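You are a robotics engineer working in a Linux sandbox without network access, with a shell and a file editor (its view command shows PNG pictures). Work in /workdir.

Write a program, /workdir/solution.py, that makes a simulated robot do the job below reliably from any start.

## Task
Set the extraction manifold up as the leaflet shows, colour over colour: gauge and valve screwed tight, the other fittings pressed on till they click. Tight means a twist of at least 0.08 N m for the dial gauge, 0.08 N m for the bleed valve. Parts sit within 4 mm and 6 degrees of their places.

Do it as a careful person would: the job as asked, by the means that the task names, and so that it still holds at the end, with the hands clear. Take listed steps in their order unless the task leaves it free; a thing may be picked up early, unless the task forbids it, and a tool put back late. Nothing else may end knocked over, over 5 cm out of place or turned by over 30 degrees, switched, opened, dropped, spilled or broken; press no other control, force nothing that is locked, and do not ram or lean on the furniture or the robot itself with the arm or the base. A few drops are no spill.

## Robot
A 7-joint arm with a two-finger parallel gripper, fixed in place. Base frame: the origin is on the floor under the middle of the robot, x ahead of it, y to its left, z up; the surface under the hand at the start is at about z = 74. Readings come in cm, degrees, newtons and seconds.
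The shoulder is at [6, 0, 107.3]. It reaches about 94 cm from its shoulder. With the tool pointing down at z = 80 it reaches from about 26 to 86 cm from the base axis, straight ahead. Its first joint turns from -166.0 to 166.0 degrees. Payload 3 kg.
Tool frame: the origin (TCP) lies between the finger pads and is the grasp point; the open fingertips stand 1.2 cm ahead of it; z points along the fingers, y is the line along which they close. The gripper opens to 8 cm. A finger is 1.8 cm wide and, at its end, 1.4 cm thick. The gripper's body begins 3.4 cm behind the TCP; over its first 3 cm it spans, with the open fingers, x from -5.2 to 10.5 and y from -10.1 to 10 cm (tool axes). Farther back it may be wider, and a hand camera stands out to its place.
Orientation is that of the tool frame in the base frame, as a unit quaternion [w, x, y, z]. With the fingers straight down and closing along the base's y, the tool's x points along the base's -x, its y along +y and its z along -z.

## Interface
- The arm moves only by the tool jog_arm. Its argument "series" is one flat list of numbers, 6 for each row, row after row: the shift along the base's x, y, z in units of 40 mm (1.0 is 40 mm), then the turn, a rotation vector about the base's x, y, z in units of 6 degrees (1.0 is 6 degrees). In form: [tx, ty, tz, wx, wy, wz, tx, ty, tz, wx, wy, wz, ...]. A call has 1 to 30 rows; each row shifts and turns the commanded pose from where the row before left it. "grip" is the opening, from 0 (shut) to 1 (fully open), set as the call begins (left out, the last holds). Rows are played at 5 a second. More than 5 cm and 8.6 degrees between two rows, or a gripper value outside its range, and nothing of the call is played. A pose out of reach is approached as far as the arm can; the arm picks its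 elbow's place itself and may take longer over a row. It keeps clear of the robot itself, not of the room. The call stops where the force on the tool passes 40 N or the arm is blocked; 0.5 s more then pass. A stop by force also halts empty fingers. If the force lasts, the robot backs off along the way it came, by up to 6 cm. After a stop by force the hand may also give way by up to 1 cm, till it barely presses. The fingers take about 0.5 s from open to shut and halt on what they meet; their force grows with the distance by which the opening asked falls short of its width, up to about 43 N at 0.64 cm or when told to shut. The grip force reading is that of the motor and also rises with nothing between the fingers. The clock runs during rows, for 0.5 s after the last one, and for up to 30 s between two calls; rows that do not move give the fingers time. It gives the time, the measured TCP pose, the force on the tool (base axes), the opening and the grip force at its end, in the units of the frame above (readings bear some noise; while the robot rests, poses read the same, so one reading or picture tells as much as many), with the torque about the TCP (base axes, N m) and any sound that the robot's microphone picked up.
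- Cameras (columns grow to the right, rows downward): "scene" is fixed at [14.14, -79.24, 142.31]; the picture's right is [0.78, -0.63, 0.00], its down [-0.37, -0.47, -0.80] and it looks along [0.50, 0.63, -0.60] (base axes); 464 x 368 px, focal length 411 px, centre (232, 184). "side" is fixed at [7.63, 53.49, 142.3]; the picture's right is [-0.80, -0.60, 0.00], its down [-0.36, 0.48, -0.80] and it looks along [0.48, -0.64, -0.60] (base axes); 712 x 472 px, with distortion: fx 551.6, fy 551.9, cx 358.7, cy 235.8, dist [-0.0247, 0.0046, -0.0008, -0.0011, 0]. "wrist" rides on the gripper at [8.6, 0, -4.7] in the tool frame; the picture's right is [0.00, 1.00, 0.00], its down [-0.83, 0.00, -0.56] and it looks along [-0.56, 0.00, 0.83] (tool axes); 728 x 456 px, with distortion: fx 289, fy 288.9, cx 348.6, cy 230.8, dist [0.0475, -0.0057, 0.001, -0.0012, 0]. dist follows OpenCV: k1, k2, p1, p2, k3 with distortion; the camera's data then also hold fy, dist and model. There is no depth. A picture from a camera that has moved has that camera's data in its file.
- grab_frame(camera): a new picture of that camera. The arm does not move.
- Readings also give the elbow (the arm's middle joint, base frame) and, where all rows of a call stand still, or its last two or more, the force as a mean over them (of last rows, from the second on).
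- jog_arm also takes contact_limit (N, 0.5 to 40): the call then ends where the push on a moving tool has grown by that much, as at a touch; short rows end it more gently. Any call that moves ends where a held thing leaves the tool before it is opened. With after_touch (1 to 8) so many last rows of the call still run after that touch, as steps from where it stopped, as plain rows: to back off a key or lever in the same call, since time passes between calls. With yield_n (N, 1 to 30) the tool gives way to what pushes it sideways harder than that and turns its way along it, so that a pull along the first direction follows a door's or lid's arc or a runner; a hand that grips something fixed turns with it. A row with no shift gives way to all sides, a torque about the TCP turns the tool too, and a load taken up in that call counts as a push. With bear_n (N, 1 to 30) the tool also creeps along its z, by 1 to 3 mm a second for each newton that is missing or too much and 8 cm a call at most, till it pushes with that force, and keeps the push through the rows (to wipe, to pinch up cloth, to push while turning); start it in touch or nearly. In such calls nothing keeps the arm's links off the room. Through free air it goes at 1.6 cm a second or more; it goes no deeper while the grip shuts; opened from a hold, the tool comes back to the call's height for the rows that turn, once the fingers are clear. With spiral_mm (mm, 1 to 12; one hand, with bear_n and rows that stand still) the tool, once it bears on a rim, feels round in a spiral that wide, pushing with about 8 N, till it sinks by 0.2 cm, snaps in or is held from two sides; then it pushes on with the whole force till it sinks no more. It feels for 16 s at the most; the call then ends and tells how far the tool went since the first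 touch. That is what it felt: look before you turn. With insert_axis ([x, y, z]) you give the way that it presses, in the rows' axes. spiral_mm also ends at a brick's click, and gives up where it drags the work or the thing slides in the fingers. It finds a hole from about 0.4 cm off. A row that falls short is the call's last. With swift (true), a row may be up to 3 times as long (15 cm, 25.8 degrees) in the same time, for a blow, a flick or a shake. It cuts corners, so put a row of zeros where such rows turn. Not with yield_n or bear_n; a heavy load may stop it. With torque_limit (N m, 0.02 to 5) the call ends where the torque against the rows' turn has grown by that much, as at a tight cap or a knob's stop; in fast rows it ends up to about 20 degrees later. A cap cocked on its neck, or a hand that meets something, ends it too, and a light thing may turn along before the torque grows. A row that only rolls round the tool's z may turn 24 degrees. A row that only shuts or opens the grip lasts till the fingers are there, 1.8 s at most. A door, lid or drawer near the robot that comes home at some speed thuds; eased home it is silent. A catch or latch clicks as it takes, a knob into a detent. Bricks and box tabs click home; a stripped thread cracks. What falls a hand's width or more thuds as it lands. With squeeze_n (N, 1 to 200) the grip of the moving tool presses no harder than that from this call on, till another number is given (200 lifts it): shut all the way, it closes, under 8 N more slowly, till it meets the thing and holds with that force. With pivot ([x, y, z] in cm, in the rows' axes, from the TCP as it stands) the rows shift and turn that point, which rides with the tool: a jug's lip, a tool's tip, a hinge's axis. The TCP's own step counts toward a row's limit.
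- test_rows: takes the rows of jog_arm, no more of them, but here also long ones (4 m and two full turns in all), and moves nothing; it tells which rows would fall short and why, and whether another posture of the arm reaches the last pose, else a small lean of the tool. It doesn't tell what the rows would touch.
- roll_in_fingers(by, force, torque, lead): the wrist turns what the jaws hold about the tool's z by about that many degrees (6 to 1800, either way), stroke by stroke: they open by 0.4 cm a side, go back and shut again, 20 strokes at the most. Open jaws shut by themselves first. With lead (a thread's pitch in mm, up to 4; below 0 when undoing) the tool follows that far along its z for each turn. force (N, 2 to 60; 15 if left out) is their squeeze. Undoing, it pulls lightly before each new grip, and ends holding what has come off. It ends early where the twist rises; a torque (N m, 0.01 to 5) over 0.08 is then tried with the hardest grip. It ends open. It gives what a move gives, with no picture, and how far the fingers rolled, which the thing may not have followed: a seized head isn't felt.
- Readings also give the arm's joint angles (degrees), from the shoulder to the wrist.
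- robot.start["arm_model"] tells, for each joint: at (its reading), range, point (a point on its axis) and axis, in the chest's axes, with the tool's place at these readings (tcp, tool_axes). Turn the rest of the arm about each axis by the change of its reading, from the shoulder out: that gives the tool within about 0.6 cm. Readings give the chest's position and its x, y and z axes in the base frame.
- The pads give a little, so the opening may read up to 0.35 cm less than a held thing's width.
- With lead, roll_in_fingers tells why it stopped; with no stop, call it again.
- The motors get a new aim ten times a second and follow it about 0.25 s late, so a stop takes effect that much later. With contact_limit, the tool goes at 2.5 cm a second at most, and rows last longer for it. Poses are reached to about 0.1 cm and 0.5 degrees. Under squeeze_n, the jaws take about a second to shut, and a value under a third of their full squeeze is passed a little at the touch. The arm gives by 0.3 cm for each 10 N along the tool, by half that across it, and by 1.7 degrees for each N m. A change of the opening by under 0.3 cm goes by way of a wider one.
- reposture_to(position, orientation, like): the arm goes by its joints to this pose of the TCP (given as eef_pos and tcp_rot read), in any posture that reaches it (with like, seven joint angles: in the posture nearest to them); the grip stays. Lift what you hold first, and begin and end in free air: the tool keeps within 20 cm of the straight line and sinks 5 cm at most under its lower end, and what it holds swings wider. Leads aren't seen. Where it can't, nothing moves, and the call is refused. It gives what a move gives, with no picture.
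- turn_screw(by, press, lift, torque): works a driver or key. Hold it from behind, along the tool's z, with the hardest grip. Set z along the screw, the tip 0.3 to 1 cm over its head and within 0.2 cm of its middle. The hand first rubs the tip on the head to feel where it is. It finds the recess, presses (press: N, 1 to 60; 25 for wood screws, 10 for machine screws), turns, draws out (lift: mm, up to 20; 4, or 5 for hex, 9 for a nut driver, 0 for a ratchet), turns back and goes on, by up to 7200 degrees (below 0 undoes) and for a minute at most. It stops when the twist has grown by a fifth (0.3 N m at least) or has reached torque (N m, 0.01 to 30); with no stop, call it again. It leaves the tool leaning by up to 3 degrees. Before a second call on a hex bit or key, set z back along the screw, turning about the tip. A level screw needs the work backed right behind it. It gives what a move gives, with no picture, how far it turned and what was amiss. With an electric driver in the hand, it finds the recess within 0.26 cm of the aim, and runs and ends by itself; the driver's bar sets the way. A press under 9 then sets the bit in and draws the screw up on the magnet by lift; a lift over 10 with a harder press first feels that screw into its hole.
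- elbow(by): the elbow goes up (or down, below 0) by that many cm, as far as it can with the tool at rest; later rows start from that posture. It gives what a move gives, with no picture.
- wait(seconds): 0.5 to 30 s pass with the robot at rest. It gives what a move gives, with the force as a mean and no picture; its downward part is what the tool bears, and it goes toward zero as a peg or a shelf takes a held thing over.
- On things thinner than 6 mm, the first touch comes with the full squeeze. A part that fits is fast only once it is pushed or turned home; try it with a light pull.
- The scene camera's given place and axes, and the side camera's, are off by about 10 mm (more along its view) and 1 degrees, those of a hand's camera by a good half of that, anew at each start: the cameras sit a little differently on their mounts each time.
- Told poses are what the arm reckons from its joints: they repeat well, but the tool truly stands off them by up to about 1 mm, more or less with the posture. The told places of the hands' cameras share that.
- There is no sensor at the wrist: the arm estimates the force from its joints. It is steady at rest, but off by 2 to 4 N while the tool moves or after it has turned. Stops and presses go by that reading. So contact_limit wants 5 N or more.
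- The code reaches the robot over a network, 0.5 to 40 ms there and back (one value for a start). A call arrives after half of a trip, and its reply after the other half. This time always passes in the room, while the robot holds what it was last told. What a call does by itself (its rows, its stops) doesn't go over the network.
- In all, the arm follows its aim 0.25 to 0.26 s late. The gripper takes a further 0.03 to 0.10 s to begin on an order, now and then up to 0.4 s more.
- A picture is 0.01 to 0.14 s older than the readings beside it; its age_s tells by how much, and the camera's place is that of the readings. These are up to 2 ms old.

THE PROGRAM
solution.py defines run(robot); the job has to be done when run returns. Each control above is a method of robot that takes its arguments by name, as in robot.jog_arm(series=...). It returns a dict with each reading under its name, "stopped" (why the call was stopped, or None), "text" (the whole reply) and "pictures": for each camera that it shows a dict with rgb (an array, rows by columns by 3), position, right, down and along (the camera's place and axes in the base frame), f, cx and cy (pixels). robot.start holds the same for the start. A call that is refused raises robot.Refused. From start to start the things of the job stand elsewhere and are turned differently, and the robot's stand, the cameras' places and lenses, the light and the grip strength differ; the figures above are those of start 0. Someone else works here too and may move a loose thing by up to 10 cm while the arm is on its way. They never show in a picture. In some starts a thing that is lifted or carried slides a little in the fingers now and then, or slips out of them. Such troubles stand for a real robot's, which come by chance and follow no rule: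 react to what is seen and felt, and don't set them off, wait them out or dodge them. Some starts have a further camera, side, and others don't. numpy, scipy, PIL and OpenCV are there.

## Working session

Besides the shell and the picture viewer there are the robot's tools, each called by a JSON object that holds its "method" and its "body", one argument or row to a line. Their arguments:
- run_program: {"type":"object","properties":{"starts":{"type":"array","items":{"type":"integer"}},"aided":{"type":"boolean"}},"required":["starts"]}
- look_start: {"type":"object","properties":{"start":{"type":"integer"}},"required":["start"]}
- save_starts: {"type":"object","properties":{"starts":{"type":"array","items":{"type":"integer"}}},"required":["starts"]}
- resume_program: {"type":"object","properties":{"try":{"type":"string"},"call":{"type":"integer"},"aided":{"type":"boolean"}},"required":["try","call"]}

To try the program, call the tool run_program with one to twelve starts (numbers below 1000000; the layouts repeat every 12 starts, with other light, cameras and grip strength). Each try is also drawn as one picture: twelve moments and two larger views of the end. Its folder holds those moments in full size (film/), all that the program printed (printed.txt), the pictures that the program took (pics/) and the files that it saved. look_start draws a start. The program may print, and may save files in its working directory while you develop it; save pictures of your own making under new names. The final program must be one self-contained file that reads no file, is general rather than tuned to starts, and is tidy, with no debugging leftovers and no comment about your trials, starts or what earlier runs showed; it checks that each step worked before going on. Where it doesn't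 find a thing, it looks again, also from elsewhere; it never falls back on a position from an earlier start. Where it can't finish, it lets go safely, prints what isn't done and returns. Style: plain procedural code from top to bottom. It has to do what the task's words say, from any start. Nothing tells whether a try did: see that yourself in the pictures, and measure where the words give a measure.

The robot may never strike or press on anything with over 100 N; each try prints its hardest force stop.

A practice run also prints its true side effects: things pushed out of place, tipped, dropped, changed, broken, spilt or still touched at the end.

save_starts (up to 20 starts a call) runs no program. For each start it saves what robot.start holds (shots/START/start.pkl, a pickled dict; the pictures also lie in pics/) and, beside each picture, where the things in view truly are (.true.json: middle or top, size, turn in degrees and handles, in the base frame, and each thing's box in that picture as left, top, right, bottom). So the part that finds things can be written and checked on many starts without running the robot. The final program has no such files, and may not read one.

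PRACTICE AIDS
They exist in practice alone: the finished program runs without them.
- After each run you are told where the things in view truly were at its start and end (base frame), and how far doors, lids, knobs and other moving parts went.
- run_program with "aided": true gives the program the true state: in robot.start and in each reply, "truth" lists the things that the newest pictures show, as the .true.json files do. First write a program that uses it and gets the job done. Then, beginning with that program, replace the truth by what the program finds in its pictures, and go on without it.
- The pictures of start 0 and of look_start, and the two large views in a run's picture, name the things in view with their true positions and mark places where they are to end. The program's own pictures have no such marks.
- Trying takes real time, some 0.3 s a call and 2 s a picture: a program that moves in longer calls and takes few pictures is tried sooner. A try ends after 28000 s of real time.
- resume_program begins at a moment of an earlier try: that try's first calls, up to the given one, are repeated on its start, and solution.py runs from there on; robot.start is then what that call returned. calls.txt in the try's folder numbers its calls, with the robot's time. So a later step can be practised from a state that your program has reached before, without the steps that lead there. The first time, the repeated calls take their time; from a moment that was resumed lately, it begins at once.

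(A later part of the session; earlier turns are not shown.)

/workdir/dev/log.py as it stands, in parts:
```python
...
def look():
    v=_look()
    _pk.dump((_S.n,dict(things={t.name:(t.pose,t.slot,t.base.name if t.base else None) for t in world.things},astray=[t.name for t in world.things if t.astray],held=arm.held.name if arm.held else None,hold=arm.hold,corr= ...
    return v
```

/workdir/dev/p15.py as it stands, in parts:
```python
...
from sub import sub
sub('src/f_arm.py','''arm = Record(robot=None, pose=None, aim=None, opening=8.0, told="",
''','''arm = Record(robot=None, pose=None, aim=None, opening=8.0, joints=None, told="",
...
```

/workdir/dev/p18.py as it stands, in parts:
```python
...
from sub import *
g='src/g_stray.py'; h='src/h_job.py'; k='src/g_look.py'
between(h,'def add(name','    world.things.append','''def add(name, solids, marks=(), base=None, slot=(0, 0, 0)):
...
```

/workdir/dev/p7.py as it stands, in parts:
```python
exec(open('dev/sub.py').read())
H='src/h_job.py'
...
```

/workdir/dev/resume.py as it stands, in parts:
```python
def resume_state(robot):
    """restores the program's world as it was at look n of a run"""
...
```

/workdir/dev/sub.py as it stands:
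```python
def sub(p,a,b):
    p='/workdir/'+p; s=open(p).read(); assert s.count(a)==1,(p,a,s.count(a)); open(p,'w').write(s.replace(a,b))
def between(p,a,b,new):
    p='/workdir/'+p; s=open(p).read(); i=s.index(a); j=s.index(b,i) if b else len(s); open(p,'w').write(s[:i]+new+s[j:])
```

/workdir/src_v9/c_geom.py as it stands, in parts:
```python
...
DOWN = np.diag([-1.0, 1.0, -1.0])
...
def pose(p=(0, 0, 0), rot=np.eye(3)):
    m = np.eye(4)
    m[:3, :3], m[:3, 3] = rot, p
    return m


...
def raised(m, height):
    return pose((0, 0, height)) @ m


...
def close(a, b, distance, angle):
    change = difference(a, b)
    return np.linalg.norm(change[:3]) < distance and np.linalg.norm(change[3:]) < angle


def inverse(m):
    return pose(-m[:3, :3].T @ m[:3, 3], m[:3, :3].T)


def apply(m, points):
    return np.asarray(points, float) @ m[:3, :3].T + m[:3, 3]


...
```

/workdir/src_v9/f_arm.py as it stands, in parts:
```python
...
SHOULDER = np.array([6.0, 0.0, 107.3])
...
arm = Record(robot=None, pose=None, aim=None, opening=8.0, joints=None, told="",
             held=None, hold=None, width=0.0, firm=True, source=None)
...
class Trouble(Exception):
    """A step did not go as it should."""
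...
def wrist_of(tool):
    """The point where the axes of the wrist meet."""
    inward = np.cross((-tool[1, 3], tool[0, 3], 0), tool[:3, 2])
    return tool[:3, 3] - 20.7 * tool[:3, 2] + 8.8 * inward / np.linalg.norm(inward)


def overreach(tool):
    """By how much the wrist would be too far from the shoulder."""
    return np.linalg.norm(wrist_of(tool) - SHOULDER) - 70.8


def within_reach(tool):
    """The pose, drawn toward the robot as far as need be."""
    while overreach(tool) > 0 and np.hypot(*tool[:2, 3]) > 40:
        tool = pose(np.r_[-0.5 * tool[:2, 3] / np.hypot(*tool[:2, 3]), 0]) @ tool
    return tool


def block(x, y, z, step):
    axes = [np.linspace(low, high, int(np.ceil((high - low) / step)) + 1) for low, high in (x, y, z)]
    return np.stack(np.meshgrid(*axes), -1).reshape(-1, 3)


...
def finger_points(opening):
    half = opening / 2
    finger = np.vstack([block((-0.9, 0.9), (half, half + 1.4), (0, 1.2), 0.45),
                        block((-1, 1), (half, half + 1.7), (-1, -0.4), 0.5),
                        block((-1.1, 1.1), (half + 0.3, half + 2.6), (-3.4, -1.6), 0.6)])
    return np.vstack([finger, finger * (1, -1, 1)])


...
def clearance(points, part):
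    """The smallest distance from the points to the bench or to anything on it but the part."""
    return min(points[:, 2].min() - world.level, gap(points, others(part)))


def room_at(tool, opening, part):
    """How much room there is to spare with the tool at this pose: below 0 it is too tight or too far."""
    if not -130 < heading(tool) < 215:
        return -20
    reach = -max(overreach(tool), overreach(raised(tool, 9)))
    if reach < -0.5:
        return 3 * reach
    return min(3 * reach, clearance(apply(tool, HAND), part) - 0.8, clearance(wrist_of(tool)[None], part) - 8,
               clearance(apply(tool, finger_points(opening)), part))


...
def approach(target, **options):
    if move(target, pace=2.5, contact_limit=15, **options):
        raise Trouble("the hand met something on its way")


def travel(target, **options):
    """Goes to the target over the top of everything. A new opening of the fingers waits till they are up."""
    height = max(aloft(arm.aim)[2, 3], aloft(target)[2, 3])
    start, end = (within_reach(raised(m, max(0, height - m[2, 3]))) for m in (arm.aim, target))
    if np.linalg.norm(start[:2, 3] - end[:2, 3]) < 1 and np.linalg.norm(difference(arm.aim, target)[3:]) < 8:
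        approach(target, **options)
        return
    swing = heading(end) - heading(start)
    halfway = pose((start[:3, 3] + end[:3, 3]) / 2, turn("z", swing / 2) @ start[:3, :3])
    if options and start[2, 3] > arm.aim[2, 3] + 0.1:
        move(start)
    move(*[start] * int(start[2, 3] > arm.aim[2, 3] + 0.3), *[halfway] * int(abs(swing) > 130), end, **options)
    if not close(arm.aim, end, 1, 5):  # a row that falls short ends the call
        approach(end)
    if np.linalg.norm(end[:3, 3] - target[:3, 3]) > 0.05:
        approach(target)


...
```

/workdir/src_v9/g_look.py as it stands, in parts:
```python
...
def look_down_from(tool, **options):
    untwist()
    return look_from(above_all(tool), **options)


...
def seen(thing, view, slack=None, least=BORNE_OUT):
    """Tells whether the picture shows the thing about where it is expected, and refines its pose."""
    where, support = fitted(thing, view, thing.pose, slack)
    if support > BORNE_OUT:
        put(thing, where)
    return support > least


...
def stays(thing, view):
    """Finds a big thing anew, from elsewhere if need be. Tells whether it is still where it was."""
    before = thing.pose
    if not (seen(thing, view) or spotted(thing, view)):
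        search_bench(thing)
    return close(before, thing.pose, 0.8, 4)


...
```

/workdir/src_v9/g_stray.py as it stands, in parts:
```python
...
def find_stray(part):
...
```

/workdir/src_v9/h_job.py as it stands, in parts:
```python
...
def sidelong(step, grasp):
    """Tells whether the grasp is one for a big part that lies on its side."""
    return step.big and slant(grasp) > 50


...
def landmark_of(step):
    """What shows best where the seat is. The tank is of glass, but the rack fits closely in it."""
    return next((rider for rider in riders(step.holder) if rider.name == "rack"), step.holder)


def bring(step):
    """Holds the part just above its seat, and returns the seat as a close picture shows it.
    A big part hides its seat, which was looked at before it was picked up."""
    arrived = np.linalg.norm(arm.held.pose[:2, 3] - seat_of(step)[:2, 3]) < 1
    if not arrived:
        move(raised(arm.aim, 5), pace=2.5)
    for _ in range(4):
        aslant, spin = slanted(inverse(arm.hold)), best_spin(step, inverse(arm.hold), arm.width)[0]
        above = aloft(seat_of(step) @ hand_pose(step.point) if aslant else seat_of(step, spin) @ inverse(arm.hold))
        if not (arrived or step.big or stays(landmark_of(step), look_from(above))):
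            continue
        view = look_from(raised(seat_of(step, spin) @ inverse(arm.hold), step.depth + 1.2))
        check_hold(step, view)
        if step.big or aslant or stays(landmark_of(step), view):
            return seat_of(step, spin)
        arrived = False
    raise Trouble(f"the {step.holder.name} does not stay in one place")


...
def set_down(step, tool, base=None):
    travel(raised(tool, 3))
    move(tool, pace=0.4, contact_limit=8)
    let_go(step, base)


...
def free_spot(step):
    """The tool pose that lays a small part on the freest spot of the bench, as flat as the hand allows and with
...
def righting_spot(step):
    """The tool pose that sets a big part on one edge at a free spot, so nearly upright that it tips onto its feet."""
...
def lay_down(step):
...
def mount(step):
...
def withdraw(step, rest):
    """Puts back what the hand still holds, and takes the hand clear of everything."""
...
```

```bash
cd /workdir && python3 - <<'E'
exec(open('dev/sub.py').read())
between('src/f_arm.py','def within_reach(tool):','def block(','''def cramp(tool):
    """By how much the wrist would be too near the shoulder, as the tool rises from this pose."""
    return 22.5 - np.linalg.norm((wrist_of(tool) - SHOULDER)[:2])


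def within_reach(tool):
    """The pose, drawn toward the robot or away from it as far as need be."""
    outward = np.r_[0.5 * tool[:2, 3] / np.hypot(*tool[:2, 3]), 0]
    while overreach(tool) > 0 and np.hypot(*tool[:2, 3]) > 40:
        tool = pose(-outward) @ tool
    while cramp(tool) > 0:
        tool = pose(outward) @ tool
    return tool


''')
sub('src/f_arm.py','below 0 it is too tight or too far."""','below 0 it is too tight, far or near."""')
sub('src/f_arm.py','''               clearance(apply(tool, finger_points(opening)), part))
''','''               clearance(apply(tool, finger_points(opening)), part), max(-0.5, -cramp(tool)))
''')
sub('src/f_arm.py','''    if not close(arm.aim, end, 1, 5):  # a row that falls short ends the call
        approach(end)
''','''    if arm.aim[2, 3] < height - 1.5:  # a row that falls short ends the call
        approach(within_reach(arm.aim))
        approach(within_reach(raised(arm.aim, height - arm.aim[2, 3])))
    if arm.aim[2, 3] < height - 1.5:
        raise Trouble("the hand does not get high enough to pass over things")
    if not close(arm.aim, end, 1, 5):
        approach(end)
''')
sub('src/h_job.py','''    A big part hides its seat, which was looked at before it was picked up."""
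''','''    The rack and the lid hide their seats, which were looked at before they were picked up."""
    hidden = step.part.name in ("rack", "lid")
''')
sub('src/h_job.py','if step.big or aslant or stays(landmark_of(step), view):','if hidden or aslant or stays(landmark_of(step), view):')
E
python3 dev/embed.py 070_start7011 130
cat > dev/t80.py <<'E'


def run(robot):
    S,T=resume_state(robot); rest=pose((41,0,106),DOWN)
    try:
        if _MODE==2:
            stays(T['gasket'],look())
        for name in ('gasket','lid'): mount(S[name])
    except Trouble as e: print('STOP',e)
    withdraw(S['lid'],rest)
E
echo "
_MODE=1" > dev/mode.py
dev/mk.sh dev/log.py dev/state.py dev/resume.py dev/mode.py dev/t80.py; python3 -c "import solution"
```

```text
(no output)
```

{"method": "resume_program", "body": {
  "try": "069_start7011",
  "call": 132,
  "aided": true
}}

```text
start 7011: the program ran to its end; ended at 421 s after 100 calls; force stops 0; side effects: none; picture: runs/072_start7011/film.png
truly, at the start (base frame, cm): manifold tank middle [59.6, -10.2, 79.7], turned -94.0 degrees; collection rack middle [68.4, 15.3, 78.9], turned -88.0 degrees; tank gasket middle [43.1, 10.3, 74.5], turned -94.0 degrees; manifold lid middle [67.9, -38.8, 77.0], turned -114.0 degrees; red banded tube middle [86.0, 16.8, 78.9], turned -71.0 degrees; yellow banded tube middle [83.1, 25.1, 78.9], turned -71.0 degrees; green banded tube middle [87.5, 12.7, 78.9], turned -71.0 degrees; blue banded tube middle [84.5, 21.0, 78.9], turned -71.0 degrees; dial gauge middle [52.6, -28.2, 77.1], turned -102.0 degrees; bleed valve middle [50.9, -35.8, 76.9], turned -102.0 degrees; hose nipple middle [50.0, -40.1, 77.4], turned -102.0 degrees; port stopper middle [43.8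, -43.3, 76.5], turned -102.0 degrees; port stopper middle [49.0, -44.4, 76.5], turned -102.0 degrees; red stopcock middle [46.2, -30.3, 77.2], turned -102.0 degrees; yellow stopcock middle [44.3, -38.9, 77.2], turned -102.0 degrees; green stopcock middle [47.1, -26.0, 77.2], turned -102.0 degrees
truly, at the end (base frame, cm): manifold tank middle [59.6, -10.2, 79.7], turned -94.0 degrees; collection rack middle [59.7, -10.1, 79.9], turned -94.0 degrees; tank gasket middle [59.6, -10.2, 85.3], turned -94.0 degrees; manifold lid middle [59.5, -10.3, 86.3], turned -94.0 degrees; red banded tube middle [58.1, -5.3, 79.7], turned -112.0 degrees; yellow banded tube middle [57.8, -8.5, 79.7], turned -94.0 degrees; green banded tube middle [57.7, -11.5, 79.7], turned -96.0 degrees; blue banded tube middle [57.4, -14.7, 79.7], turned -112.0 degrees; dial gauge middle [52.6, -28.2, 77.1], turned -102.0 degrees; bleed valve middle [50.9, -35.8, 76.9], turned -102.0 degrees; hose nipple middle [50.0, -40.1, 77.4], turned -102.0 degrees; port stopper middle [43.8, -43.3, 76.5], turned -102.0 degrees; port stopper middle [49.0, -44.4, 76.5], turned -102.0 degrees; red stopcock middle [46.2, -30.3, 77.2], turned -102.0 degrees; yellow stopcock middle [44.3, -38.9, 77.2], turned -102.0 degrees; green stopcock middle [47.1, -26.0, 77.2], turned -102.0 degrees
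Trouble: the lid slipped out of the fingers.
Trouble: the arm was stopped in row 3: the held thing left the tool; the commanded pose is now the measured one.
```

```bash
cd /workdir && cut -c1-200 runs/072_start7011/log.txt; head -50 runs/072_start7011/joints.txt
```

```text
[131|217] mount gasket
[134|220]    stays fit rack 1.00 d [-0.03 -0.05 -0.04  0.05  0.    0.21] err [0.03 0.01 0.06] yaw 0.0 tilt 0.5/0
[136|223]    stays fit gasket 0.00 d [0. 0. 0. 0. 0. 0.] err [-5.47  6.67  0.04] yaw 1.7 tilt 0.0/0
[136|223]    stays fit gasket 0.25 d [-2.23  0.01  0.03 -0.01  0.01 -2.67] err [-5.82 -0.04  0.1 ] yaw 0.3 tilt 0.0/0
[136|223]    stays fit gasket 0.24 d [ 0.1  -0.26  0.    0.   -0.    0.31] err [-5.92 -0.06  0.08] yaw 0.3 tilt 0.0/0
[136|223] search_bench gasket
[138|227]    search_ben fit gasket 1.00 d [-0.12 -0.07  0.05 -0.01 -0.    0.41] err [ 0.1  -0.05  0.13] yaw 0.4 tilt 0.0/0
[138|227]    search_ben fit gasket 0.06 d [ 0.   -0.14 -0.   -0.   -0.    0.43] err [-3.   -0.03  0.08] yaw 0.4 tilt 0.0/0
[138|227]    search_ben fit gasket 0.12 d [ 0.  -0.  -0.  -0.  -0.   0.4] err [ 3.84 -0.03  0.08] yaw 0.4 tilt 0.0/0
[140|231]    stays fit gasket 1.00 d [-0.04  0.04 -0.02  0.01 -0.01 -0.08] err [ 0.06 -0.01  0.11] yaw 0.3 tilt 0.0/0
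[142|236]    stays fit gasket 1.00 d [-0.09 -0.02  0.02  0.    0.01 -0.04] err [-0.04 -0.03  0.13] yaw 0.3 tilt 0.0/0
[147|242]    g fit gasket 0.53 d [-0.02 -0.    0.01 -0.11  0.03 -0.05] err [-0.06  0.    0.13] yaw 0.4 tilt 0.2/0
[147|242]    g fit gasket 0.15 d [ 0.06  0.03  0.1   0.08 -2.77 -0.29] err [-0.02  0.03 -0.28] yaw 0.2 tilt 2.9/0
[147|242]    g fit gasket 0.41 d [-0.01  0.07  0.26 -0.05  0.03 -0.01] err [-0.05  0.07 -0.63] yaw 0.5 tilt 0.1/0
[147|242]    g fit gasket 0.64 d [-0.03 -0.01 -0.4  -0.33  0.14 -0.06] err [-0.07 -0.    0.21] yaw 0.4 tilt 0.4/0
[147|242]  * picked w 1.22 loose heading 78 slant 0 lean 0 room 0.65 [0.  0.3]
[147|242]  * lay_down gasket
[150|252]    jog_arm stopped in row 9: the force on the tool changed by as much as was asked; the commanded pose now lies on the row's line, as far along as the tool got [] F [0.3, -0.1, -0.2] w 1.22 
[152|255]  * find_stray gasket
[155|259]    TRUTH gasket [35.9, 5.3, 77.5] -96.0 -> [43.0, 10.2, 74.5] -95.0 0
[157|261]    inspected fit gasket 1.00 d [ 0.1  -0.02 -0.01 -0.12 -0.31 -0.06] err [ 0.13 -0.02  0.12] yaw 0.4 tilt 0.3/0
[159|264]    inspected fit gasket 1.00 d [ 0.02 -0.    0.01  0.04 -0.62 -0.08] err [ 0.05 -0.    0.15] yaw 0.4 tilt 0.6/0
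[159|264]  * likeliest [43.4 10.2 73.2] tilt 7 bear -167 sup 0.28 true ([43.0, 10.2, 74.5], -95.0, 0) cpu 20.4
[159|264]  * inspected [43. 10. 75.] False
[163|294]    inspected fit gasket 1.00 d [ 0.03  0.   -0.02  0.01 -1.11  0.01] err [ 0.06 -0.    0.12] yaw 0.5 tilt 1.1/0
[165|298]    inspected fit gasket 1.00 d [ 0.08  0.03 -0.05  0.78  0.09 -0.03] err [0.11 0.02 0.09] yaw 0.5 tilt 0.8/0
[165|298]  * likeliest [43.  10.1 74.6] tilt 0 bear -177 sup 0.54 true ([43.0, 10.2, 74.5], -95.0, 0) cpu 20.0
[167|322]    stays fit rack 1.00 d [ 0.03 -0.01 -0.    0.03 -0.   -0.03] err [0.06 0.   0.05] yaw -0.0 tilt 0.5/0
[170|328]    still_ther fit gasket 1.00 d [-0.04 -0.   -0.02 -0.85  0.25  0.39] err [0.08 0.04 0.07] yaw 1.0 tilt 0.5/0
[175|335]    g fit gasket 0.72 d [-0.13  0.02  0.1   0.25  0.31 -0.03] err [-0.1   0.02  0.07] yaw -0.4 tilt 0.4/0
[175|335]    hold [-0.1  0.   0.1  0.2  0.3 -0. ] err [-0.1   0.02  0.07] yaw -0.4 tilt 0.4/0
[175|335]    picked w 1.22  heading 74 slant 0 lean 0 room 0.59 [0.  0.3]
[179|340]    g fit gasket 0.79 d [-0.01 -0.   -0.02  0.25 -0.05  0.03] err [-0.05 -0.01  0.13] yaw -0.0 tilt 0.4/0
[179|340]    stays fit rack 1.00 d [-0.08 -0.01 -0.01 -0.01  0.02  0.1 ] err [-0.01 -0.    0.05] yaw 0.1 tilt 0.5/0
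[184|348]    jog_arm stopped in row 10: the force on the tool changed by as much as was asked; the commanded pose now lies on the row's line, as far along as the tool got [] F [1.8, 1.2, 1.7] w 1.22 [
[186|351]   hooked [ 0.02 -0.08  0.17  0.09 -0.01 -0.14]
[188|354]    TRUTH gasket [59.6, -10.3, 87.0] -94.0 -> [59.6, -10.2, 85.3] -94.0 0
[188|354]    in_place fit gasket 0.72 d [-0.02 -0.12  0.04  0.46 -0.68 -0.32] err [ 0.03 -0.06  0.16] yaw -0.3 tilt 0.8/0
[188|354]    in_place err [0.05 0.07 0.12] yaw -0.0 tilt 0.0/0
[188|354] mount lid
[190|358]  * untwist [52.1, 0.4, -66.4] -> [0.0, -35.2, 0.1]
[192|362]    stays fit gasket 0.68 d [ 0.05  0.05  0.03 -0.06  0.04  0.26] err [ 0.09 -0.01  0.19] yaw -0.1 tilt 0.8/0
[194|365]    stays fit lid 0.90 d [ 0.01 -0.01 -0.    0.02 -0.03  0.  ] err [ 0.04 -0.07  0.03] yaw -0.2 tilt 0.2/0
[196|368]    stays fit lid 0.81 d [-0.02  0.01  0.03 -0.   -0.04 -0.03] err [ 0.03 -0.06  0.05] yaw -0.2 tilt 0.3/0
[200|374]  ! pick lid the lid slipped out of the fingers
[200|374]  * find_stray lid
[201|375]    jog_arm stopped in row 3: the held thing left the tool; the commanded pose is now the measured one [] F [-0.7, -0.8, 1.9] w 0.0 []
[201|375]  ! find_stray lid the arm was stopped in row 3: the held thing left the tool; the commanded pose is now the measured one
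[204|379]    stays fit gasket 0.72 d [-0.03 -0.04  0.   -0.03  0.02 -0.04] err [ 0.06 -0.05  0.2 ] yaw -0.1 tilt 0.7/0
[207|385]    still_ther fit lid 0.79 d [ 0.31  0.17  0.01 -0.04 -0.03  2.53] err [ 0.06 -0.01  0.06] yaw 0.3 tilt 0.3/0
[212|391]    g fit lid 0.60 d [ 0.05  0.09  0.08  0.06 -0.12  0.12] err [0.04 0.01 0.07] yaw 0.2 tilt 0.3/0
[212|391]    hold [ 0.   0.1  0.1  0.1 -0.1  0.1] err [0.04 0.01 0.07] yaw 0.2 tilt 0.3/0
[212|391]    picked w 1.01  heading 98 slant 0 lean 0 room 4.17 [0.  0.3]
[216|397]    g fit lid 0.60 d [ 0.   -0.    0.   -0.04  0.   -0.02] err [ 0.   -0.    0.11] yaw 0.1 tilt 0.2/0
[227|415]   hooked [ 0.07  0.01  0.07  0.02 -0.25  0.07]
[229|419]    TRUTH lid [59.5, -10.3, 90.0] -94.0 -> [59.5, -10.3, 86.3] -94.0 0
[229|419]    in_place fit lid 0.95 d [ 0.04 -0.05 -0.03 -0.29  0.01  0.06] err [0.01 0.01 0.01] yaw -0.0 tilt 0.3/0
[229|419]    in_place err [-0.03  0.05  0.05] yaw -0.1 tilt 0.0/0
131 wait 38.0 8.15 80.36 74 | 20.5 5.1 -5.2 167.4 3.3 7.4 -73.7 | 16.58 3.1 138.01 
132 jog_arm 37.98 8.18 89.25 74 | 22.2 -16.9 -9.4 168.6 -5.9 28.1 -67.3 | 5.21 -1.81 139.91 
133 jog_arm 54.66 -9.89 98.99 96 | 13.8 -2.8 -25.2 134.5 -1.5 48.2 -96.4 | 12.62 -2.0 139.19 
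135 jog_arm 37.87 8.21 89.27 74 | 22.0 -17.0 -9.1 168.6 -5.2 28.4 -67.9 | 5.1 -1.69 139.89 
137 jog_arm 39.95 6.0 104.07 -9 | 4.0 -35.3 5.8 156.8 4.1 58.2 6.6 | -5.59 -0.01 137.79 
139 jog_arm 40.86 4.7 89.27 78 | 18.3 -13.1 -12.0 164.7 -6.0 28.4 -72.7 | 7.19 -1.39 139.89 
141 jog_arm 40.94 4.73 80.38 78 | 19.1 7.3 -9.6 163.4 6.7 9.6 -81.4 | 17.9 2.71 137.58 
143 jog_arm 40.82 4.8 79.36 78 | 17.9 9.6 -7.6 163.1 8.9 7.6 -83.0 | 19.01 3.1 137.1 
144 jog_arm 40.89 4.83 75.88 78 | 13.6 18.0 -1.6 160.7 16.2 1.4 -88.6 | 23.21 3.89 134.78 
145 jog_arm 40.89 4.84 75.88 78 | 13.6 18.0 -1.6 160.7 16.1 1.5 -88.6 | 23.21 3.89 134.78 
146 jog_arm 40.89 4.83 78.86 78 | 19.5 10.9 -8.3 162.7 12.4 6.8 -85.5 | 19.59 3.49 136.79 
148 jog_arm 48.0 9.87 89.83 74 | 27.6 -1.6 -14.5 150.5 -1.2 30.9 -71.4 | 13.2 1.49 139.09 
149 jog_arm 48.0 9.86 78.77 74 | 23.7 17.9 -8.4 148.9 10.3 13.4 -79.8 | 22.49 5.92 134.89 
150 jog_arm 47.98 9.74 75.88 74 | 22.2 23.3 -6.2 147.4 14.2 9.6 -83.0 | 24.88 6.8 133.1 
151 jog_arm 47.97 9.74 75.87 74 | 22.2 23.3 -6.1 147.4 14.2 9.6 -83.0 | 24.92 6.7 133.1 
152 jog_arm 47.99 9.73 80.34 74 | 25.6 15.0 -10.6 149.6 9.8 15.8 -79.6 | 21.09 5.6 135.69 
153 jog_arm 47.96 9.79 89.41 74 | 27.6 -1.0 -14.5 150.6 -0.7 30.3 -71.9 | 13.49 1.58 139.0 
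154 jog_arm 41.17 10.16 99.64 -14 | 21.7 -14.5 -7.7 143.6 3.1 70.1 13.3 | 6.41 -1.0 139.9 
156 jog_arm 39.69 10.02 104.24 -14 | 23.8 -20.8 -9.1 142.2 2.0 77.5 15.2 | 3.2 -2.6 139.72 
158 jog_arm 42.61 12.88 104.3 -107 | 11.7 -28.3 0.5 153.1 25.0 53.7 87.7 | -1.59 -1.51 139.02 
160 jog_arm 42.94 8.21 99.54 79 | 29.2 -19.6 -9.2 150.5 -25.6 59.1 -54.1 | 4.1 -2.6 139.79 
162 jog_arm 43.02 7.15 104.15 81 | 28.8 -24.4 -9.1 147.6 -24.6 66.2 -57.4 | 1.7 -3.92 139.41 
164 jog_arm 45.89 9.99 104.1 168 | 44.8 -34.6 -31.5 157.8 -37.4 38.4 -138.1 | 0.4 -11.6 137.32 
166 jog_arm 54.72 -9.96 98.92 97 | 31.9 -3.5 -43.4 134.6 -3.0 47.8 -95.5 | 12.5 -2.6 139.19 
168 jog_arm 37.79 7.98 89.11 74 | 36.0 -18.3 -26.5 168.7 -17.0 28.5 -60.0 | 5.81 -4.71 139.59 
169 jog_arm 37.82 8.01 80.29 74 | 41.4 5.8 -22.3 167.4 18.0 7.3 -84.3 | 16.19 4.79 137.99 
171 jog_arm 37.89 7.96 79.36 74 | 41.0 8.7 -19.3 166.1 28.4 6.2 -92.0 | 17.21 6.12 137.4 
172 jog_arm 37.81 7.98 75.8 74 | 23.2 17.7 1.2 162.3 42.5 -0.5 -103.8 | 21.99 7.01 134.91 
173 jog_arm 37.82 7.98 75.8 74 | 23.2 17.7 1.2 162.3 42.5 -0.4 -103.8 | 21.99 7.01 134.91 
174 jog_arm 37.84 7.95 78.8 74 | 38.1 10.1 -15.7 165.6 31.5 5.3 -94.4 | 17.88 6.51 137.0 
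176 jog_arm 37.82 7.99 83.77 74 | 49.6 -4.9 -38.8 168.7 -11.4 15.2 -63.8 | 12.33 -0.5 139.3 
177 jog_arm 54.45 -12.57 89.71 99 | 38.5 13.7 -51.8 136.7 18.1 36.1 -113.4 | 19.8 2.71 136.8 
178 jog_arm 54.43 -12.56 88.3 99 | 36.5 15.9 -49.5 136.7 21.1 34.7 -115.5 | 20.8 3.19 136.2 
180 jog_arm 53.93 -12.99 88.04 100 | 34.6 14.6 -48.0 138.8 24.3 31.5 -119.2 | 20.41 2.49 136.49 
181 jog_arm 53.93 -12.97 87.03 100 | 33.0 16.2 -46.1 138.6 26.8 30.4 -121.1 | 21.3 2.82 135.99 
182 jog_arm 54.55 -12.38 86.96 99 | 33.2 17.0 -45.5 137.6 27.0 31.0 -120.1 | 21.6 3.2 135.8 
183 jog_arm 54.61 -12.35 86.84 99 | 34.2 18.6 -46.5 135.9 24.2 34.0 -117.2 | 22.09 3.7 135.5 
184 jog_arm 54.4 -12.53 86.77 99 | 34.1 18.3 -46.5 136.4 24.0 33.5 -117.3 | 22.01 3.6 135.51 
185 jog_arm 54.4 -12.53 86.77 99 | 34.1 18.3 -46.5 136.4 24.0 33.5 -117.3 | 22.01 3.6 135.51 
186 jog_arm 54.41 -12.47 91.25 99 | 38.7 10.6 -52.5 136.5 13.3 38.1 -109.8 | 18.5 1.59 137.4 
187 jog_arm 54.55 -12.33 96.73 9 | 52.1 0.4 -66.4 135.1 0.5 44.6 -10.9 | 14.12 -1.89 138.9 
189 jog_arm 42.02 0.01 110.02 0 | 40.7 -43.1 -34.7 146.5 -23.8 72.7 21.2 | -3.61 -14.41 134.99 
190 reposture_to 41.97 0.04 110.01 0 | 0.0 -35.2 0.1 147.9 0.0 67.2 0.3 | -5.5 0.01 137.9 
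191 jog_arm 54.61 -9.88 99.05 96 | 9.2 -2.8 -20.6 134.4 -1.6 48.5 -96.5 | 12.49 -1.91 139.2 
193 jog_arm 68.81 -39.14 89.87 96 | -15.6 47.7 -23.0 75.9 19.3 60.3 -107.3 | 32.6 -10.8 122.9 
195 jog_arm 68.79 -39.11 83.91 96 | -16.7 52.6 -21.0 76.1 20.3 55.0 -107.8 | 33.71 -11.42 120.41 
197 jog_arm 68.79 -39.1 82.93 96 | -17.0 53.5 -20.7 76.0 20.4 54.3 -107.8 | 33.79 -11.5 119.91 
198 jog_arm 68.81 -39.05 79.43 96 | -17.8 57.1 -19.5 74.8 20.8 51.7 -107.9 | 34.39 -11.98 117.9 
199 jog_arm 68.82 -39.05 79.43 95 | -17.8 57.1 -19.5 74.8 20.8 51.7 -107.9 | 34.39 -11.98 117.9 
200 jog_arm 68.82 -39.09 82.47 96 | -17.4 53.8 -19.9 76.1 19.9 53.4 -107.6 | 33.9 -11.71 119.67 
```

View /workdir/runs/072_start7011/film.png

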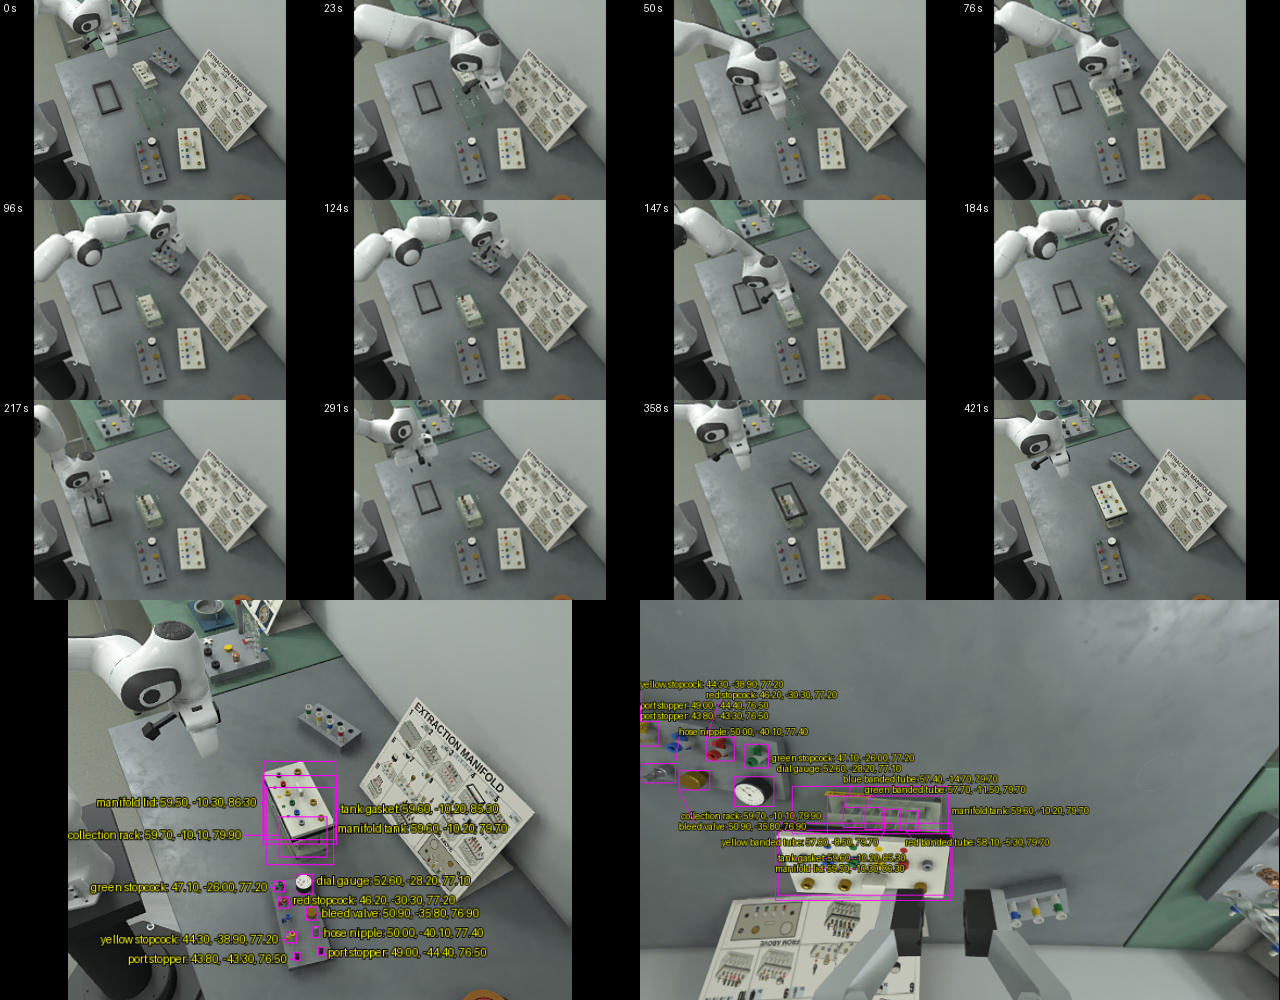

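```bash
cd /workdir && cat src/g_stray.py
```

```text
# ---------------------------------------------------------------- finding a part that has fallen

ASTRAY = (0.15, 0.15, 0.15, 3, 3, 3)
OUTSKIRTS = [pose((40, -50, 106), turn("z", -50) @ DOWN), pose((44, 38, 106), turn("z", 40) @ DOWN)]
ON_ITS_SIDE = dict(lid=(("x", 60), ("x", -60)), rack=(("x", 99), ("x", -99), ("x", 131), ("y", 139), ("y", -139)))
ALIKE = dict(brass={"yellow", "label"}, yellow={"brass", "label"}, black={"shade"})


def bare(part, where, slack=ASTRAY):
    """The part as it shows when nothing holds it, with all its edges. Glass glints like steel."""
    solids = part.solids[part.big | ~np.isin(part.solids[:, 7], [PAINTS.index("shade"), PAINTS.index("vague")])]
    glass = solids[:, 7] == PAINTS.index("glass")
    solids[glass, 5:7] -= 0.02
    solids[glass, 7], solids[:, 8] = PAINTS.index("steel"), 1
    return make_thing(part.name, solids, where, slack)


def skin_of(part):
    """Points all over the part, in its own frame."""
    points = []
    for is_rod, x, y, z0, z1, hx, hy, _, _ in bare(part, None).solids:
        angles = np.radians(range(0, 360, 30))
        ring = np.c_[np.cos(angles), np.sin(angles)] if is_rod else np.array(CORNERS)
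        points += [(x + i * hx, y + j * hy, z) for i, j in ring for z in np.linspace(z0, z1, int((z1 - z0) / 0.4) + 2)]
    return np.array(points)


def marked_middle(part):
    """The middle and the size of what bears the part's mark."""
    s = part.solids[part.solids[:, 7] == PAINTS.index(part.marks[0])]
    areas = np.maximum((s[:, 5] + s[:, 6]) * (s[:, 4] - s[:, 3]), 2 * s[:, 5] * s[:, 6])
    return np.average(np.c_[s[:, 1:3], s[:, 3:5].mean(1)], 0, areas), areas.sum()


def behind(part, view, rays):
    """How far the rays go till they meet the fingers, the bench or anything but the part, and what paint that has."""
    eye = camera_of(view)[:3, 3]
    depth, paints, _ = cast([fingers_in(view)] + others(part), eye, rays)
    return np.minimum(depth, (world.level - eye[2]) / np.minimum(rays[:, 2], -1e-3)), paints


def mark_likeness(part, view, paint):
    """Black, white and steel also stand out from what lies round them, which a soft shadow or sheen does not."""
    grey = np.clip(view.image.mean(2) + 10, 1, 255)
    ratio = grey / (np.median(grey) if part.big else cv2.medianBlur(grey.astype(np.uint8), 151))
    if paint == "white" and part.big:  # some of its faces are always in the shade
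        return ramp(ratio, 1.03, 1.25)
    if paint == "steel":
        return 0.5 * likeness(view, paint) + 0.5 * (ramp(ratio, 1.05, 1.25) + ramp(ratio, 0.75, 0.6))
    return likeness(view, paint) * dict(black=ramp(ratio, 0.78, 0.48), white=ramp(ratio, 1.1, 1.4)).get(paint, 1)


def stray_marks(part, view, last):
    """Points where the picture shows the paints that mark the part, and nothing else that is known has them.
    The part's outline near its last pose counts as a mark too."""
    leaflet = [thing for thing in others() if thing.name == "leaflet"]
    marked = np.zeros(view.image.shape[:2], np.uint8)
    for paint in part.marks:
        free = uncovered(view, others(part), ALIKE.get(paint, set()) | {paint})
        free = cv2.erode(free * uncovered(view, leaflet + [fingers_in(view)]), np.ones((3, 3)))
        marked[mark_likeness(part, view, paint) * free > 0.55] = 1
    points, eye, (middle, area) = [], camera_of(view)[:3, 3], marked_middle(part)
    thin, apart = (np.ones((max(2, round(size * view.focal[0] / (eye[2] - world.level))),) * 2)
                   for size in (min(0.75, 0.25 * np.sqrt(area)), 0.9))
    marked = cv2.morphologyEx(cv2.morphologyEx(marked, cv2.MORPH_CLOSE, np.ones((3, 3))), cv2.MORPH_OPEN, thin)
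    count, labels = cv2.connectedComponents(cv2.dilate(marked, apart))
    for label in range(1, count):
        pixels = np.argwhere((labels == label) & (marked > 0))[:, ::-1]
        ray = rays_of(view, pixels.mean(0))
        depth = behind(part, view, ray)[0][0] - max(0.8, part.big * middle[2])
        point, scale = eye + ray[0] * depth, depth / view.focal[0]
        share, extent = len(pixels) * scale ** 2 / area, np.linalg.norm(pixels.std(0)) * scale
        fitting = 0.12 < share < (9 if part.big else 4) and (5 < extent < 16 if area > 30 else extent < 2.2)
        if fitting and 5 < depth < 70 and point[0] > 25 and np.hypot(*point[:2]) < 100:
            points.append(point)
    where, support = fitted(part, view, last, ASTRAY)
    if support > 0.35 and all(np.linalg.norm(point - apply(where, middle)) > 2.5 for point in points):
        points.append(apply(where, middle))
    return points


def patch_of(part, view, point):
    """The rays round the point, how far each goes, and how much its pixel looks like each paint of the part.
    A pixel says nothing for a paint that the thing behind it has too."""
    eye = camera_of(view)[:3, 3]
    size = 1 + np.linalg.norm(corners_of(bare(part, np.eye(4))) - marked_middle(part)[0], axis=2).max()
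    steps = np.linspace(-size, size, 90) * view.focal[0] / np.linalg.norm(point - eye)
    pixels = pixels_of(view, point) + np.stack(np.meshgrid(steps, steps), -1)
    rays, looks = rays_of(view, pixels), np.zeros((len(PAINTS), 90 * 90))
    depth, background = behind(part, view, rays)
    for paint in np.unique(bare(part, None).solids[:, 7]).astype(int):
        like = sample(mark_likeness(part, view, PAINTS[paint]), pixels).ravel()
        full = np.median(np.r_[like[like > 0.25], 1]) if PAINTS[paint] in COLOURS else 0.8
        looks[paint] = np.minimum(like / full - 0.5, 0.7 * (background != paint))
    marked = looks[[PAINTS.index(paint) for paint in part.marks]].max(0) > 0
    return Record(eye=eye, rays=rays, depth=depth, looks=looks * (size / 45) ** 2, marked=marked)


def agreement(thing, patches):
    """By how much the area that the thing would cover looks like it."""
    total = 0
    for patch in patches:
        depth, paint, _ = cast([thing], patch.eye, patch.rays)
        covered = np.flatnonzero(depth < patch.depth)
        total += patch.looks[paint[covered], covered].sum()
    return total


def marked_by(part, where, patch):
    """Which rays of the patch would meet the part's mark, if the part were at this pose."""
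    depth, paint, _ = cast([bare(part, where)], patch.eye, patch.rays)
    telling = patch.looks[paint, np.arange(len(paint))] != 0
    return (depth < patch.depth) & np.isin(paint, [PAINTS.index(mark) for mark in part.marks]) & telling


def fills_outline(part, view, where):
    """Tells whether the part's mark shows all over the area where it is expected, and hardly anywhere beside it.
    That holds even where its edges are lost in shadow."""
    patch = patch_of(part, view, apply(where, marked_middle(part)[0]))
    expected = marked_by(part, where, patch)
    return (expected & patch.marked).sum() > max(20, 0.85 * expected.sum(), 0.75 * patch.marked.sum())


def centred(part, where, patches):
    """The pose, shifted till the part's mark would lie where the pictures show it."""
    normal, pull = 0.01 * np.eye(3), np.zeros(3)
    for patch in patches:
        expected = marked_by(part, where, patch)
        if expected.any() and patch.marked.any():
            ray = patch.rays[patch.marked].mean(0)
            normal += np.eye(3) - np.outer(ray, ray)
            pull += (ray - patch.rays[expected].mean(0)) * np.linalg.norm(where[:3, 3] - patch.eye)
    return pose(np.linalg.solve(normal, pull)) @ where


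def unrest(part, where):
    """How far the part, at this pose, would be from resting on something on both sides of its middle.
    Only an upright part can be sunk in a hole."""
    skin = apply(where, skin_of(part))
    along = (skin - skin.mean(0))[:, :2] @ where[:2, 2]
    gaps = [clearance(skin[side * along > -0.4], part) for side in (-1, 1)]
    return max(*gaps, world.level - skin[:, 2].min(), -min(gaps) * (tilt_of(where) > 30))


def turnings(part, tilt):
    """The ways in which the part may lie at this tilt."""
    bearings = range(-90, 270, 360 if tilt % 180 == 0 else 45 if tilt == 20 else 15)
    if part.big:
        spins = range(0, 360, 10 if tilt == 0 else 15 if tilt == 20 else 30)
    elif part.name.endswith("stopcock"):
        spins = range(0, 360, 15 if tilt % 180 == 0 else 45 if tilt == 20 else 180)
    else:
        spins = [0]
    return [turn("z", bearing) @ turn("y", tilt) @ turn("z", spin) for bearing, spin in product(bearings, spins)]


def likeliest(part, views, points):
    """The pose, turned any way, that suits the pictures best with the part's mark near one of the points,
    and its support."""
    patches, middle = [patch_of(part, view, points[0]) for view in views], marked_middle(part)[0]

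    def merit(where):
        return agreement(bare(part, where), patches)

    guesses, results = [], []
    for tilt in (0, 20, 45, 68) if part.big else (0, 20, 45, 68, 90, 115, 140, 180):
        poses = [pose(point, rot) @ pose(-middle) for point, rot in product(points, turnings(part, tilt))]
        if not part.big:
            poses += [centred(part, where, patches) for where in poses[:len(poses) // len(points)]]
        guesses += sorted(poses, key=merit)[-3 if tilt == 90 or part.big else -2:]
    motions = np.diag([1, 1, 1, 6, 6, 6]) if part.big else 0.4 * np.eye(6)[:3]
    for where in guesses:
        for size, motion in product((2, 1, 1, 0.5, 0.5) if part.big else (1, 1, 0.5), motions):
            steps = (pose(middle) @ step_pose(k * motion) @ pose(-middle) for k in (0, size, -size))
            where = max((where @ step for step in steps), key=merit)
        trial = bare(part, where, (0.3, 0.3, 0.3, 10, 10, 10))
        support = sum(map(support_of, fit([trial], views, others(part)))) / len(views)
        rating = merit(trial.pose) * (0.5 + support)
        results.append((rating if part.big else rating / (1 + (unrest(part, trial.pose) / 0.6) ** 2),
                        support, trial.pose))
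    _, support, where = max(results, key=lambda result: result[0])
    return where, support


def lever_pose(part, view, spins, slides=(0,)):
    """The pose of a stopcock, turned about its axis, that suits the coloured areas of the picture best."""
    patch = patch_of(part, view, apply(part.pose, marked_middle(part)[0]))
    patch.looks[PAINTS.index("steel")] = 0

    def merit(where):
        return agreement(bare(part, where), [patch])

    where = max((part.pose @ flat_pose(0, 0, -slide, spin) for slide in slides for spin in spins), key=merit)
    sideways = camera_of(view)[:3, 0]
    for size in 1, 1, 0.5, 0.5, 0.25:
        where = max((where @ pose((0, 0, 0.15 * k)) for k in (0, size, -size)), key=merit)
        where = max((pose(0.1 * k * sideways) @ where for k in (0, size, -size)), key=merit)
        where = max((spun(where, 8 * k) for k in (0, size, -size)), key=merit)
    return where


def viewpoints(part, point):
    """Tool poses all round from which the camera has the point in sight, each as near and as steep as there is
    room and reach."""
    tools, stances = [], ((16, -10), (22, -15), (29, -20), (36, -20), (22, 12), (28, 20))
    if part.big:
        stances = (38, -20), (36, -5), (34, 12)
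    for yaw in range(-210, 120, 30):
        for rank, (distance, lean) in enumerate(stances):
            tool = flat_pose(*point) @ aimed_at((0, 0, 0), yaw, lean, distance)
            eye = (tool @ MOUNT)[:3, 3]
            in_sight = cast(others(part), eye, (point - eye)[None] / distance)[0][0] > distance - 0.5
            if in_sight and room_at(tool, 8, part) > 1.5:
                tools.append((6.5 * rank + abs(heading(tool) - heading(arm.aim)) / 30, tool))
                break
    return [tool for _, tool in sorted(tools, key=lambda entry: entry[0])]


def identified(part, views, marks):
    """Tells whether two pictures show the part at their marks, and notes its pose."""
    rays = [rays_of(view, pixels_of(view, mark))[0] for view, mark in zip(views, marks)]
    across = [np.eye(3) - np.outer(ray, ray) for ray in rays]
    crossing = np.linalg.solve(sum(across), sum(m @ mark for m, mark in zip(across, marks)))
    middle = np.mean(marks, 0)
    points = [crossing, middle] if 0.3 < crossing[2] - middle[2] < 8 else [middle]
    where, support = likeliest(part, views, [crossing] if part.big else points)
    if part.name == "gasket" and yaw_of(where) > 0:  # it is the same both ways round
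        where = spun(where, 180)
    part.pose = where if support > 0.3 or all(fills_outline(part, view, where) for view in views) else None
    return part.pose is not None


def inspected(part, point, last):
    """Looks closely at a mark from two sides. Tells whether it is the part."""
    views, marks, tools = [], [], viewpoints(part, point)
    angles = [abs(wrap(heading(tool) - heading(tools[0]))) for tool in tools]
    aside = [tool for tool, angle in zip(tools, angles) if angle > max(50, min(75, max(angles) - 1))]
    for tool in tools[:1] + aside if aside else []:
        view = look_from(tool, grip=1)
        mark = min(stray_marks(part, view, last), key=lambda mark: np.linalg.norm(mark - point), default=None)
        if mark is not None and np.linalg.norm(mark - point) < (15 if part.big else 4):
            views.append(view)
            marks.append(mark)
        if len(views) != 1:
            break
    return len(views) == 2 and identified(part, views, marks)


def lying_poses(part, view):
    """The likeliest poses of a big part in the picture, if it lies on the bench in one of the ways that it can."""
    mask, found = uncovered(view, [fingers_in(view)] + others(part), {"white", "vague"}), []
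    facing = round(np.degrees(np.arctan2(*camera_of(view)[1::-1, 2]))) - 90
    for (axis, angle), spin in product(ON_ITS_SIDE[part.name], (0, 90, 180, 270)):
        lean = pose(rot=turn("z", spin) @ turn(axis, angle))
        lean = raised(lean, -apply(lean, skin_of(part))[:, 2].min())
        marks = [mark for mark in marks_of([bare(part, lean)]) if mark[0] == "white"]
        places = search(view, marks, world.level, area_in(view), range(facing - 45, facing + 45, 3), mask, 6)
        found += [(score, where @ lean) for score, where in places]
    return [where for _, where in sorted(found, key=lambda entry: -entry[0])[:20]]


def found_lying(part, views):
    """Tells whether several of the pictures show a big part on its side, and notes its pose."""
    results = []
    for view in views:
        fits = [fitted(part, view, where, slack_about(pose(rot=where[:3, :3]), (1.5, 1.5, 0.15, 1.5, 1.5, 4)),
                       (20, 14, 9, 6, 3, 2)) for where in lying_poses(part, view)]
        for where, support in sorted(fits, key=lambda result: -result[1])[:2]:
            if support > 0.3:
                trial = bare(part, where)
                supports = sorted(map(support_of, fit([trial], views, others(part), (6, 3, 2))))
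                results.append((sum(supports[-3:]) / 3, trial.pose))
        support, where = max(results, key=lambda result: result[0], default=(0, None))
        if support > (BORNE_OUT if view is views[-1] else 0.8):
            part.pose = where
            return True
    return False


def leads(part, last, near, views):
    """Marks that may be the part: round the place where it was last, then all over the work area, and only then
    at the ends of the bench, where things stand that are no part of the job. The pictures are added to views."""
    def nearest_first(view):
        views.append(view)
        return sorted(stray_marks(part, view, last), key=lambda mark: np.linalg.norm(mark - near))

    aims = (flat_pose(*near) @ aimed_at((0, 0, 0), yaw, -20, 34) for yaw in (-90, 0, -180))
    for view in chain((look_down_from(tool, grip=1) for tool in aims), views_round(near)):
        yield from [mark for mark in nearest_first(view) if -60 < mark[1] < 45 or np.linalg.norm(mark - near) < 5][:3]
    for outlook in sorted(OUTSKIRTS, key=lambda m: abs(m[1, 3] - near[1])):
        yield from nearest_first(look_down_from(outlook))[:4]


def find_stray(part):
    base, last, astray, tried, views = part.base, part.pose, part.astray, [], []
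    near = np.r_[last[:2, 3], world.level] if part.near is None else part.near
    part.base, part.pose, part.astray, part.near = None, None, True, None
    try:
        for point in leads(part, last, near, views):
            if sum(np.linalg.norm(point - other) < 2.5 for other in tried) < 2:
                tried.append(point)
                if inspected(part, point, last):
                    return
        if part.name in ON_ITS_SIDE and found_lying(part, views):
            return
    finally:
        if part.pose is None:
            part.base, part.pose, part.astray = base, last, astray or part.big
    raise Trouble(f"the {part.name} is nowhere to be seen")
```

```bash
cd /workdir && python3 - <<'E'
exec(open('dev/sub.py').read())
between('src/h_job.py','def lay_down(step):','# ---------------------------------------------------------------- making room','''def lay_down(step):
    """Sets the part down where it can be grasped better, a big one where it stood at first, and finds it again."""
    part, grasp = step.part, inverse(arm.hold)
    at_home = step.big and not sidelong(step, grasp)
    tool = step.home @ grasp if at_home else righting_spot(step) if step.big else free_spot(step)
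    step.misses.append(tool)
    set_down(step, tool)
    step.misses.pop()
    if at_home:
        part.pose, part.astray = step.home, False
    if not (at_home and seen(part, look_down_from(step.home @ step.grasps[0].pose, grip=1))):
        find_stray(part)


''')
E
dev/mk.sh dev/log.py dev/state.py dev/resume.py dev/mode.py dev/t80.py; python3 -c "import solution"
```

```text
(no output)
```

{"method": "resume_program", "body": {
  "try": "069_start7011",
  "call": 132,
  "aided": true
}}

```text
start 7011: the program ran to its end; ended at 338 s after 78 calls; force stops 0; side effects: none; picture: runs/073_start7011/film.png
truly, at the start (base frame, cm): manifold tank middle [59.6, -10.2, 79.7], turned -94.0 degrees; collection rack middle [68.4, 15.3, 78.9], turned -88.0 degrees; tank gasket middle [43.1, 10.3, 74.5], turned -94.0 degrees; manifold lid middle [67.9, -38.8, 77.0], turned -114.0 degrees; red banded tube middle [86.0, 16.8, 78.9], turned -71.0 degrees; yellow banded tube middle [83.1, 25.1, 78.9], turned -71.0 degrees; green banded tube middle [87.5, 12.7, 78.9], turned -71.0 degrees; blue banded tube middle [84.5, 21.0, 78.9], turned -71.0 degrees; dial gauge middle [52.6, -28.2, 77.1], turned -102.0 degrees; bleed valve middle [50.9, -35.8, 76.9], turned -102.0 degrees; hose nipple middle [50.0, -40.1, 77.4], turned -102.0 degrees; port stopper middle [43.8, -43.3, 76.5], turned -102.0 degrees; port stopper middle [49.0, -44.4, 76.5], turned -102.0 degrees; red stopcock middle [46.2, -30.3, 77.2], turned -102.0 degrees; yellow stopcock middle [44.3, -38.9, 77.2], turned -102.0 degrees; green stopcock middle [47.1, -26.0, 77.2], turned -102.0 degrees
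truly, at the end (base frame, cm): manifold tank middle [59.6, -10.2, 79.7], turned -94.0 degrees; collection rack middle [59.7, -10.1, 79.9], turned -94.0 degrees; tank gasket middle [59.7, -10.2, 85.3], turned -94.0 degrees; manifold lid middle [59.7, -10.1, 86.3], turned -94.0 degrees; red banded tube middle [58.1, -5.3, 79.7], turned -112.0 degrees; yellow banded tube middle [57.8, -8.5, 79.7], turned -94.0 degrees; green banded tube middle [57.7, -11.5, 79.7], turned -96.0 degrees; blue banded tube middle [57.4, -14.7, 79.7], turned -112.0 degrees; dial gauge middle [52.6, -28.2, 77.1], turned -102.0 degrees; bleed valve middle [50.9, -35.8, 76.9], turned -102.0 degrees; hose nipple middle [50.0, -40.1, 77.4], turned -102.0 degrees; port stopper middle [43.8, -43.3, 76.5], turned -102.0 degrees; port stopper middle [49.0, -44.4, 76.5], turned -102.0 degrees; red stopcock middle [46.2, -30.3, 77.2], turned -102.0 degrees; yellow stopcock middle [44.3, -38.9, 77.2], turned -102.0 degrees; green stopcock middle [47.1, -26.0, 77.2], turned -102.0 degrees
```

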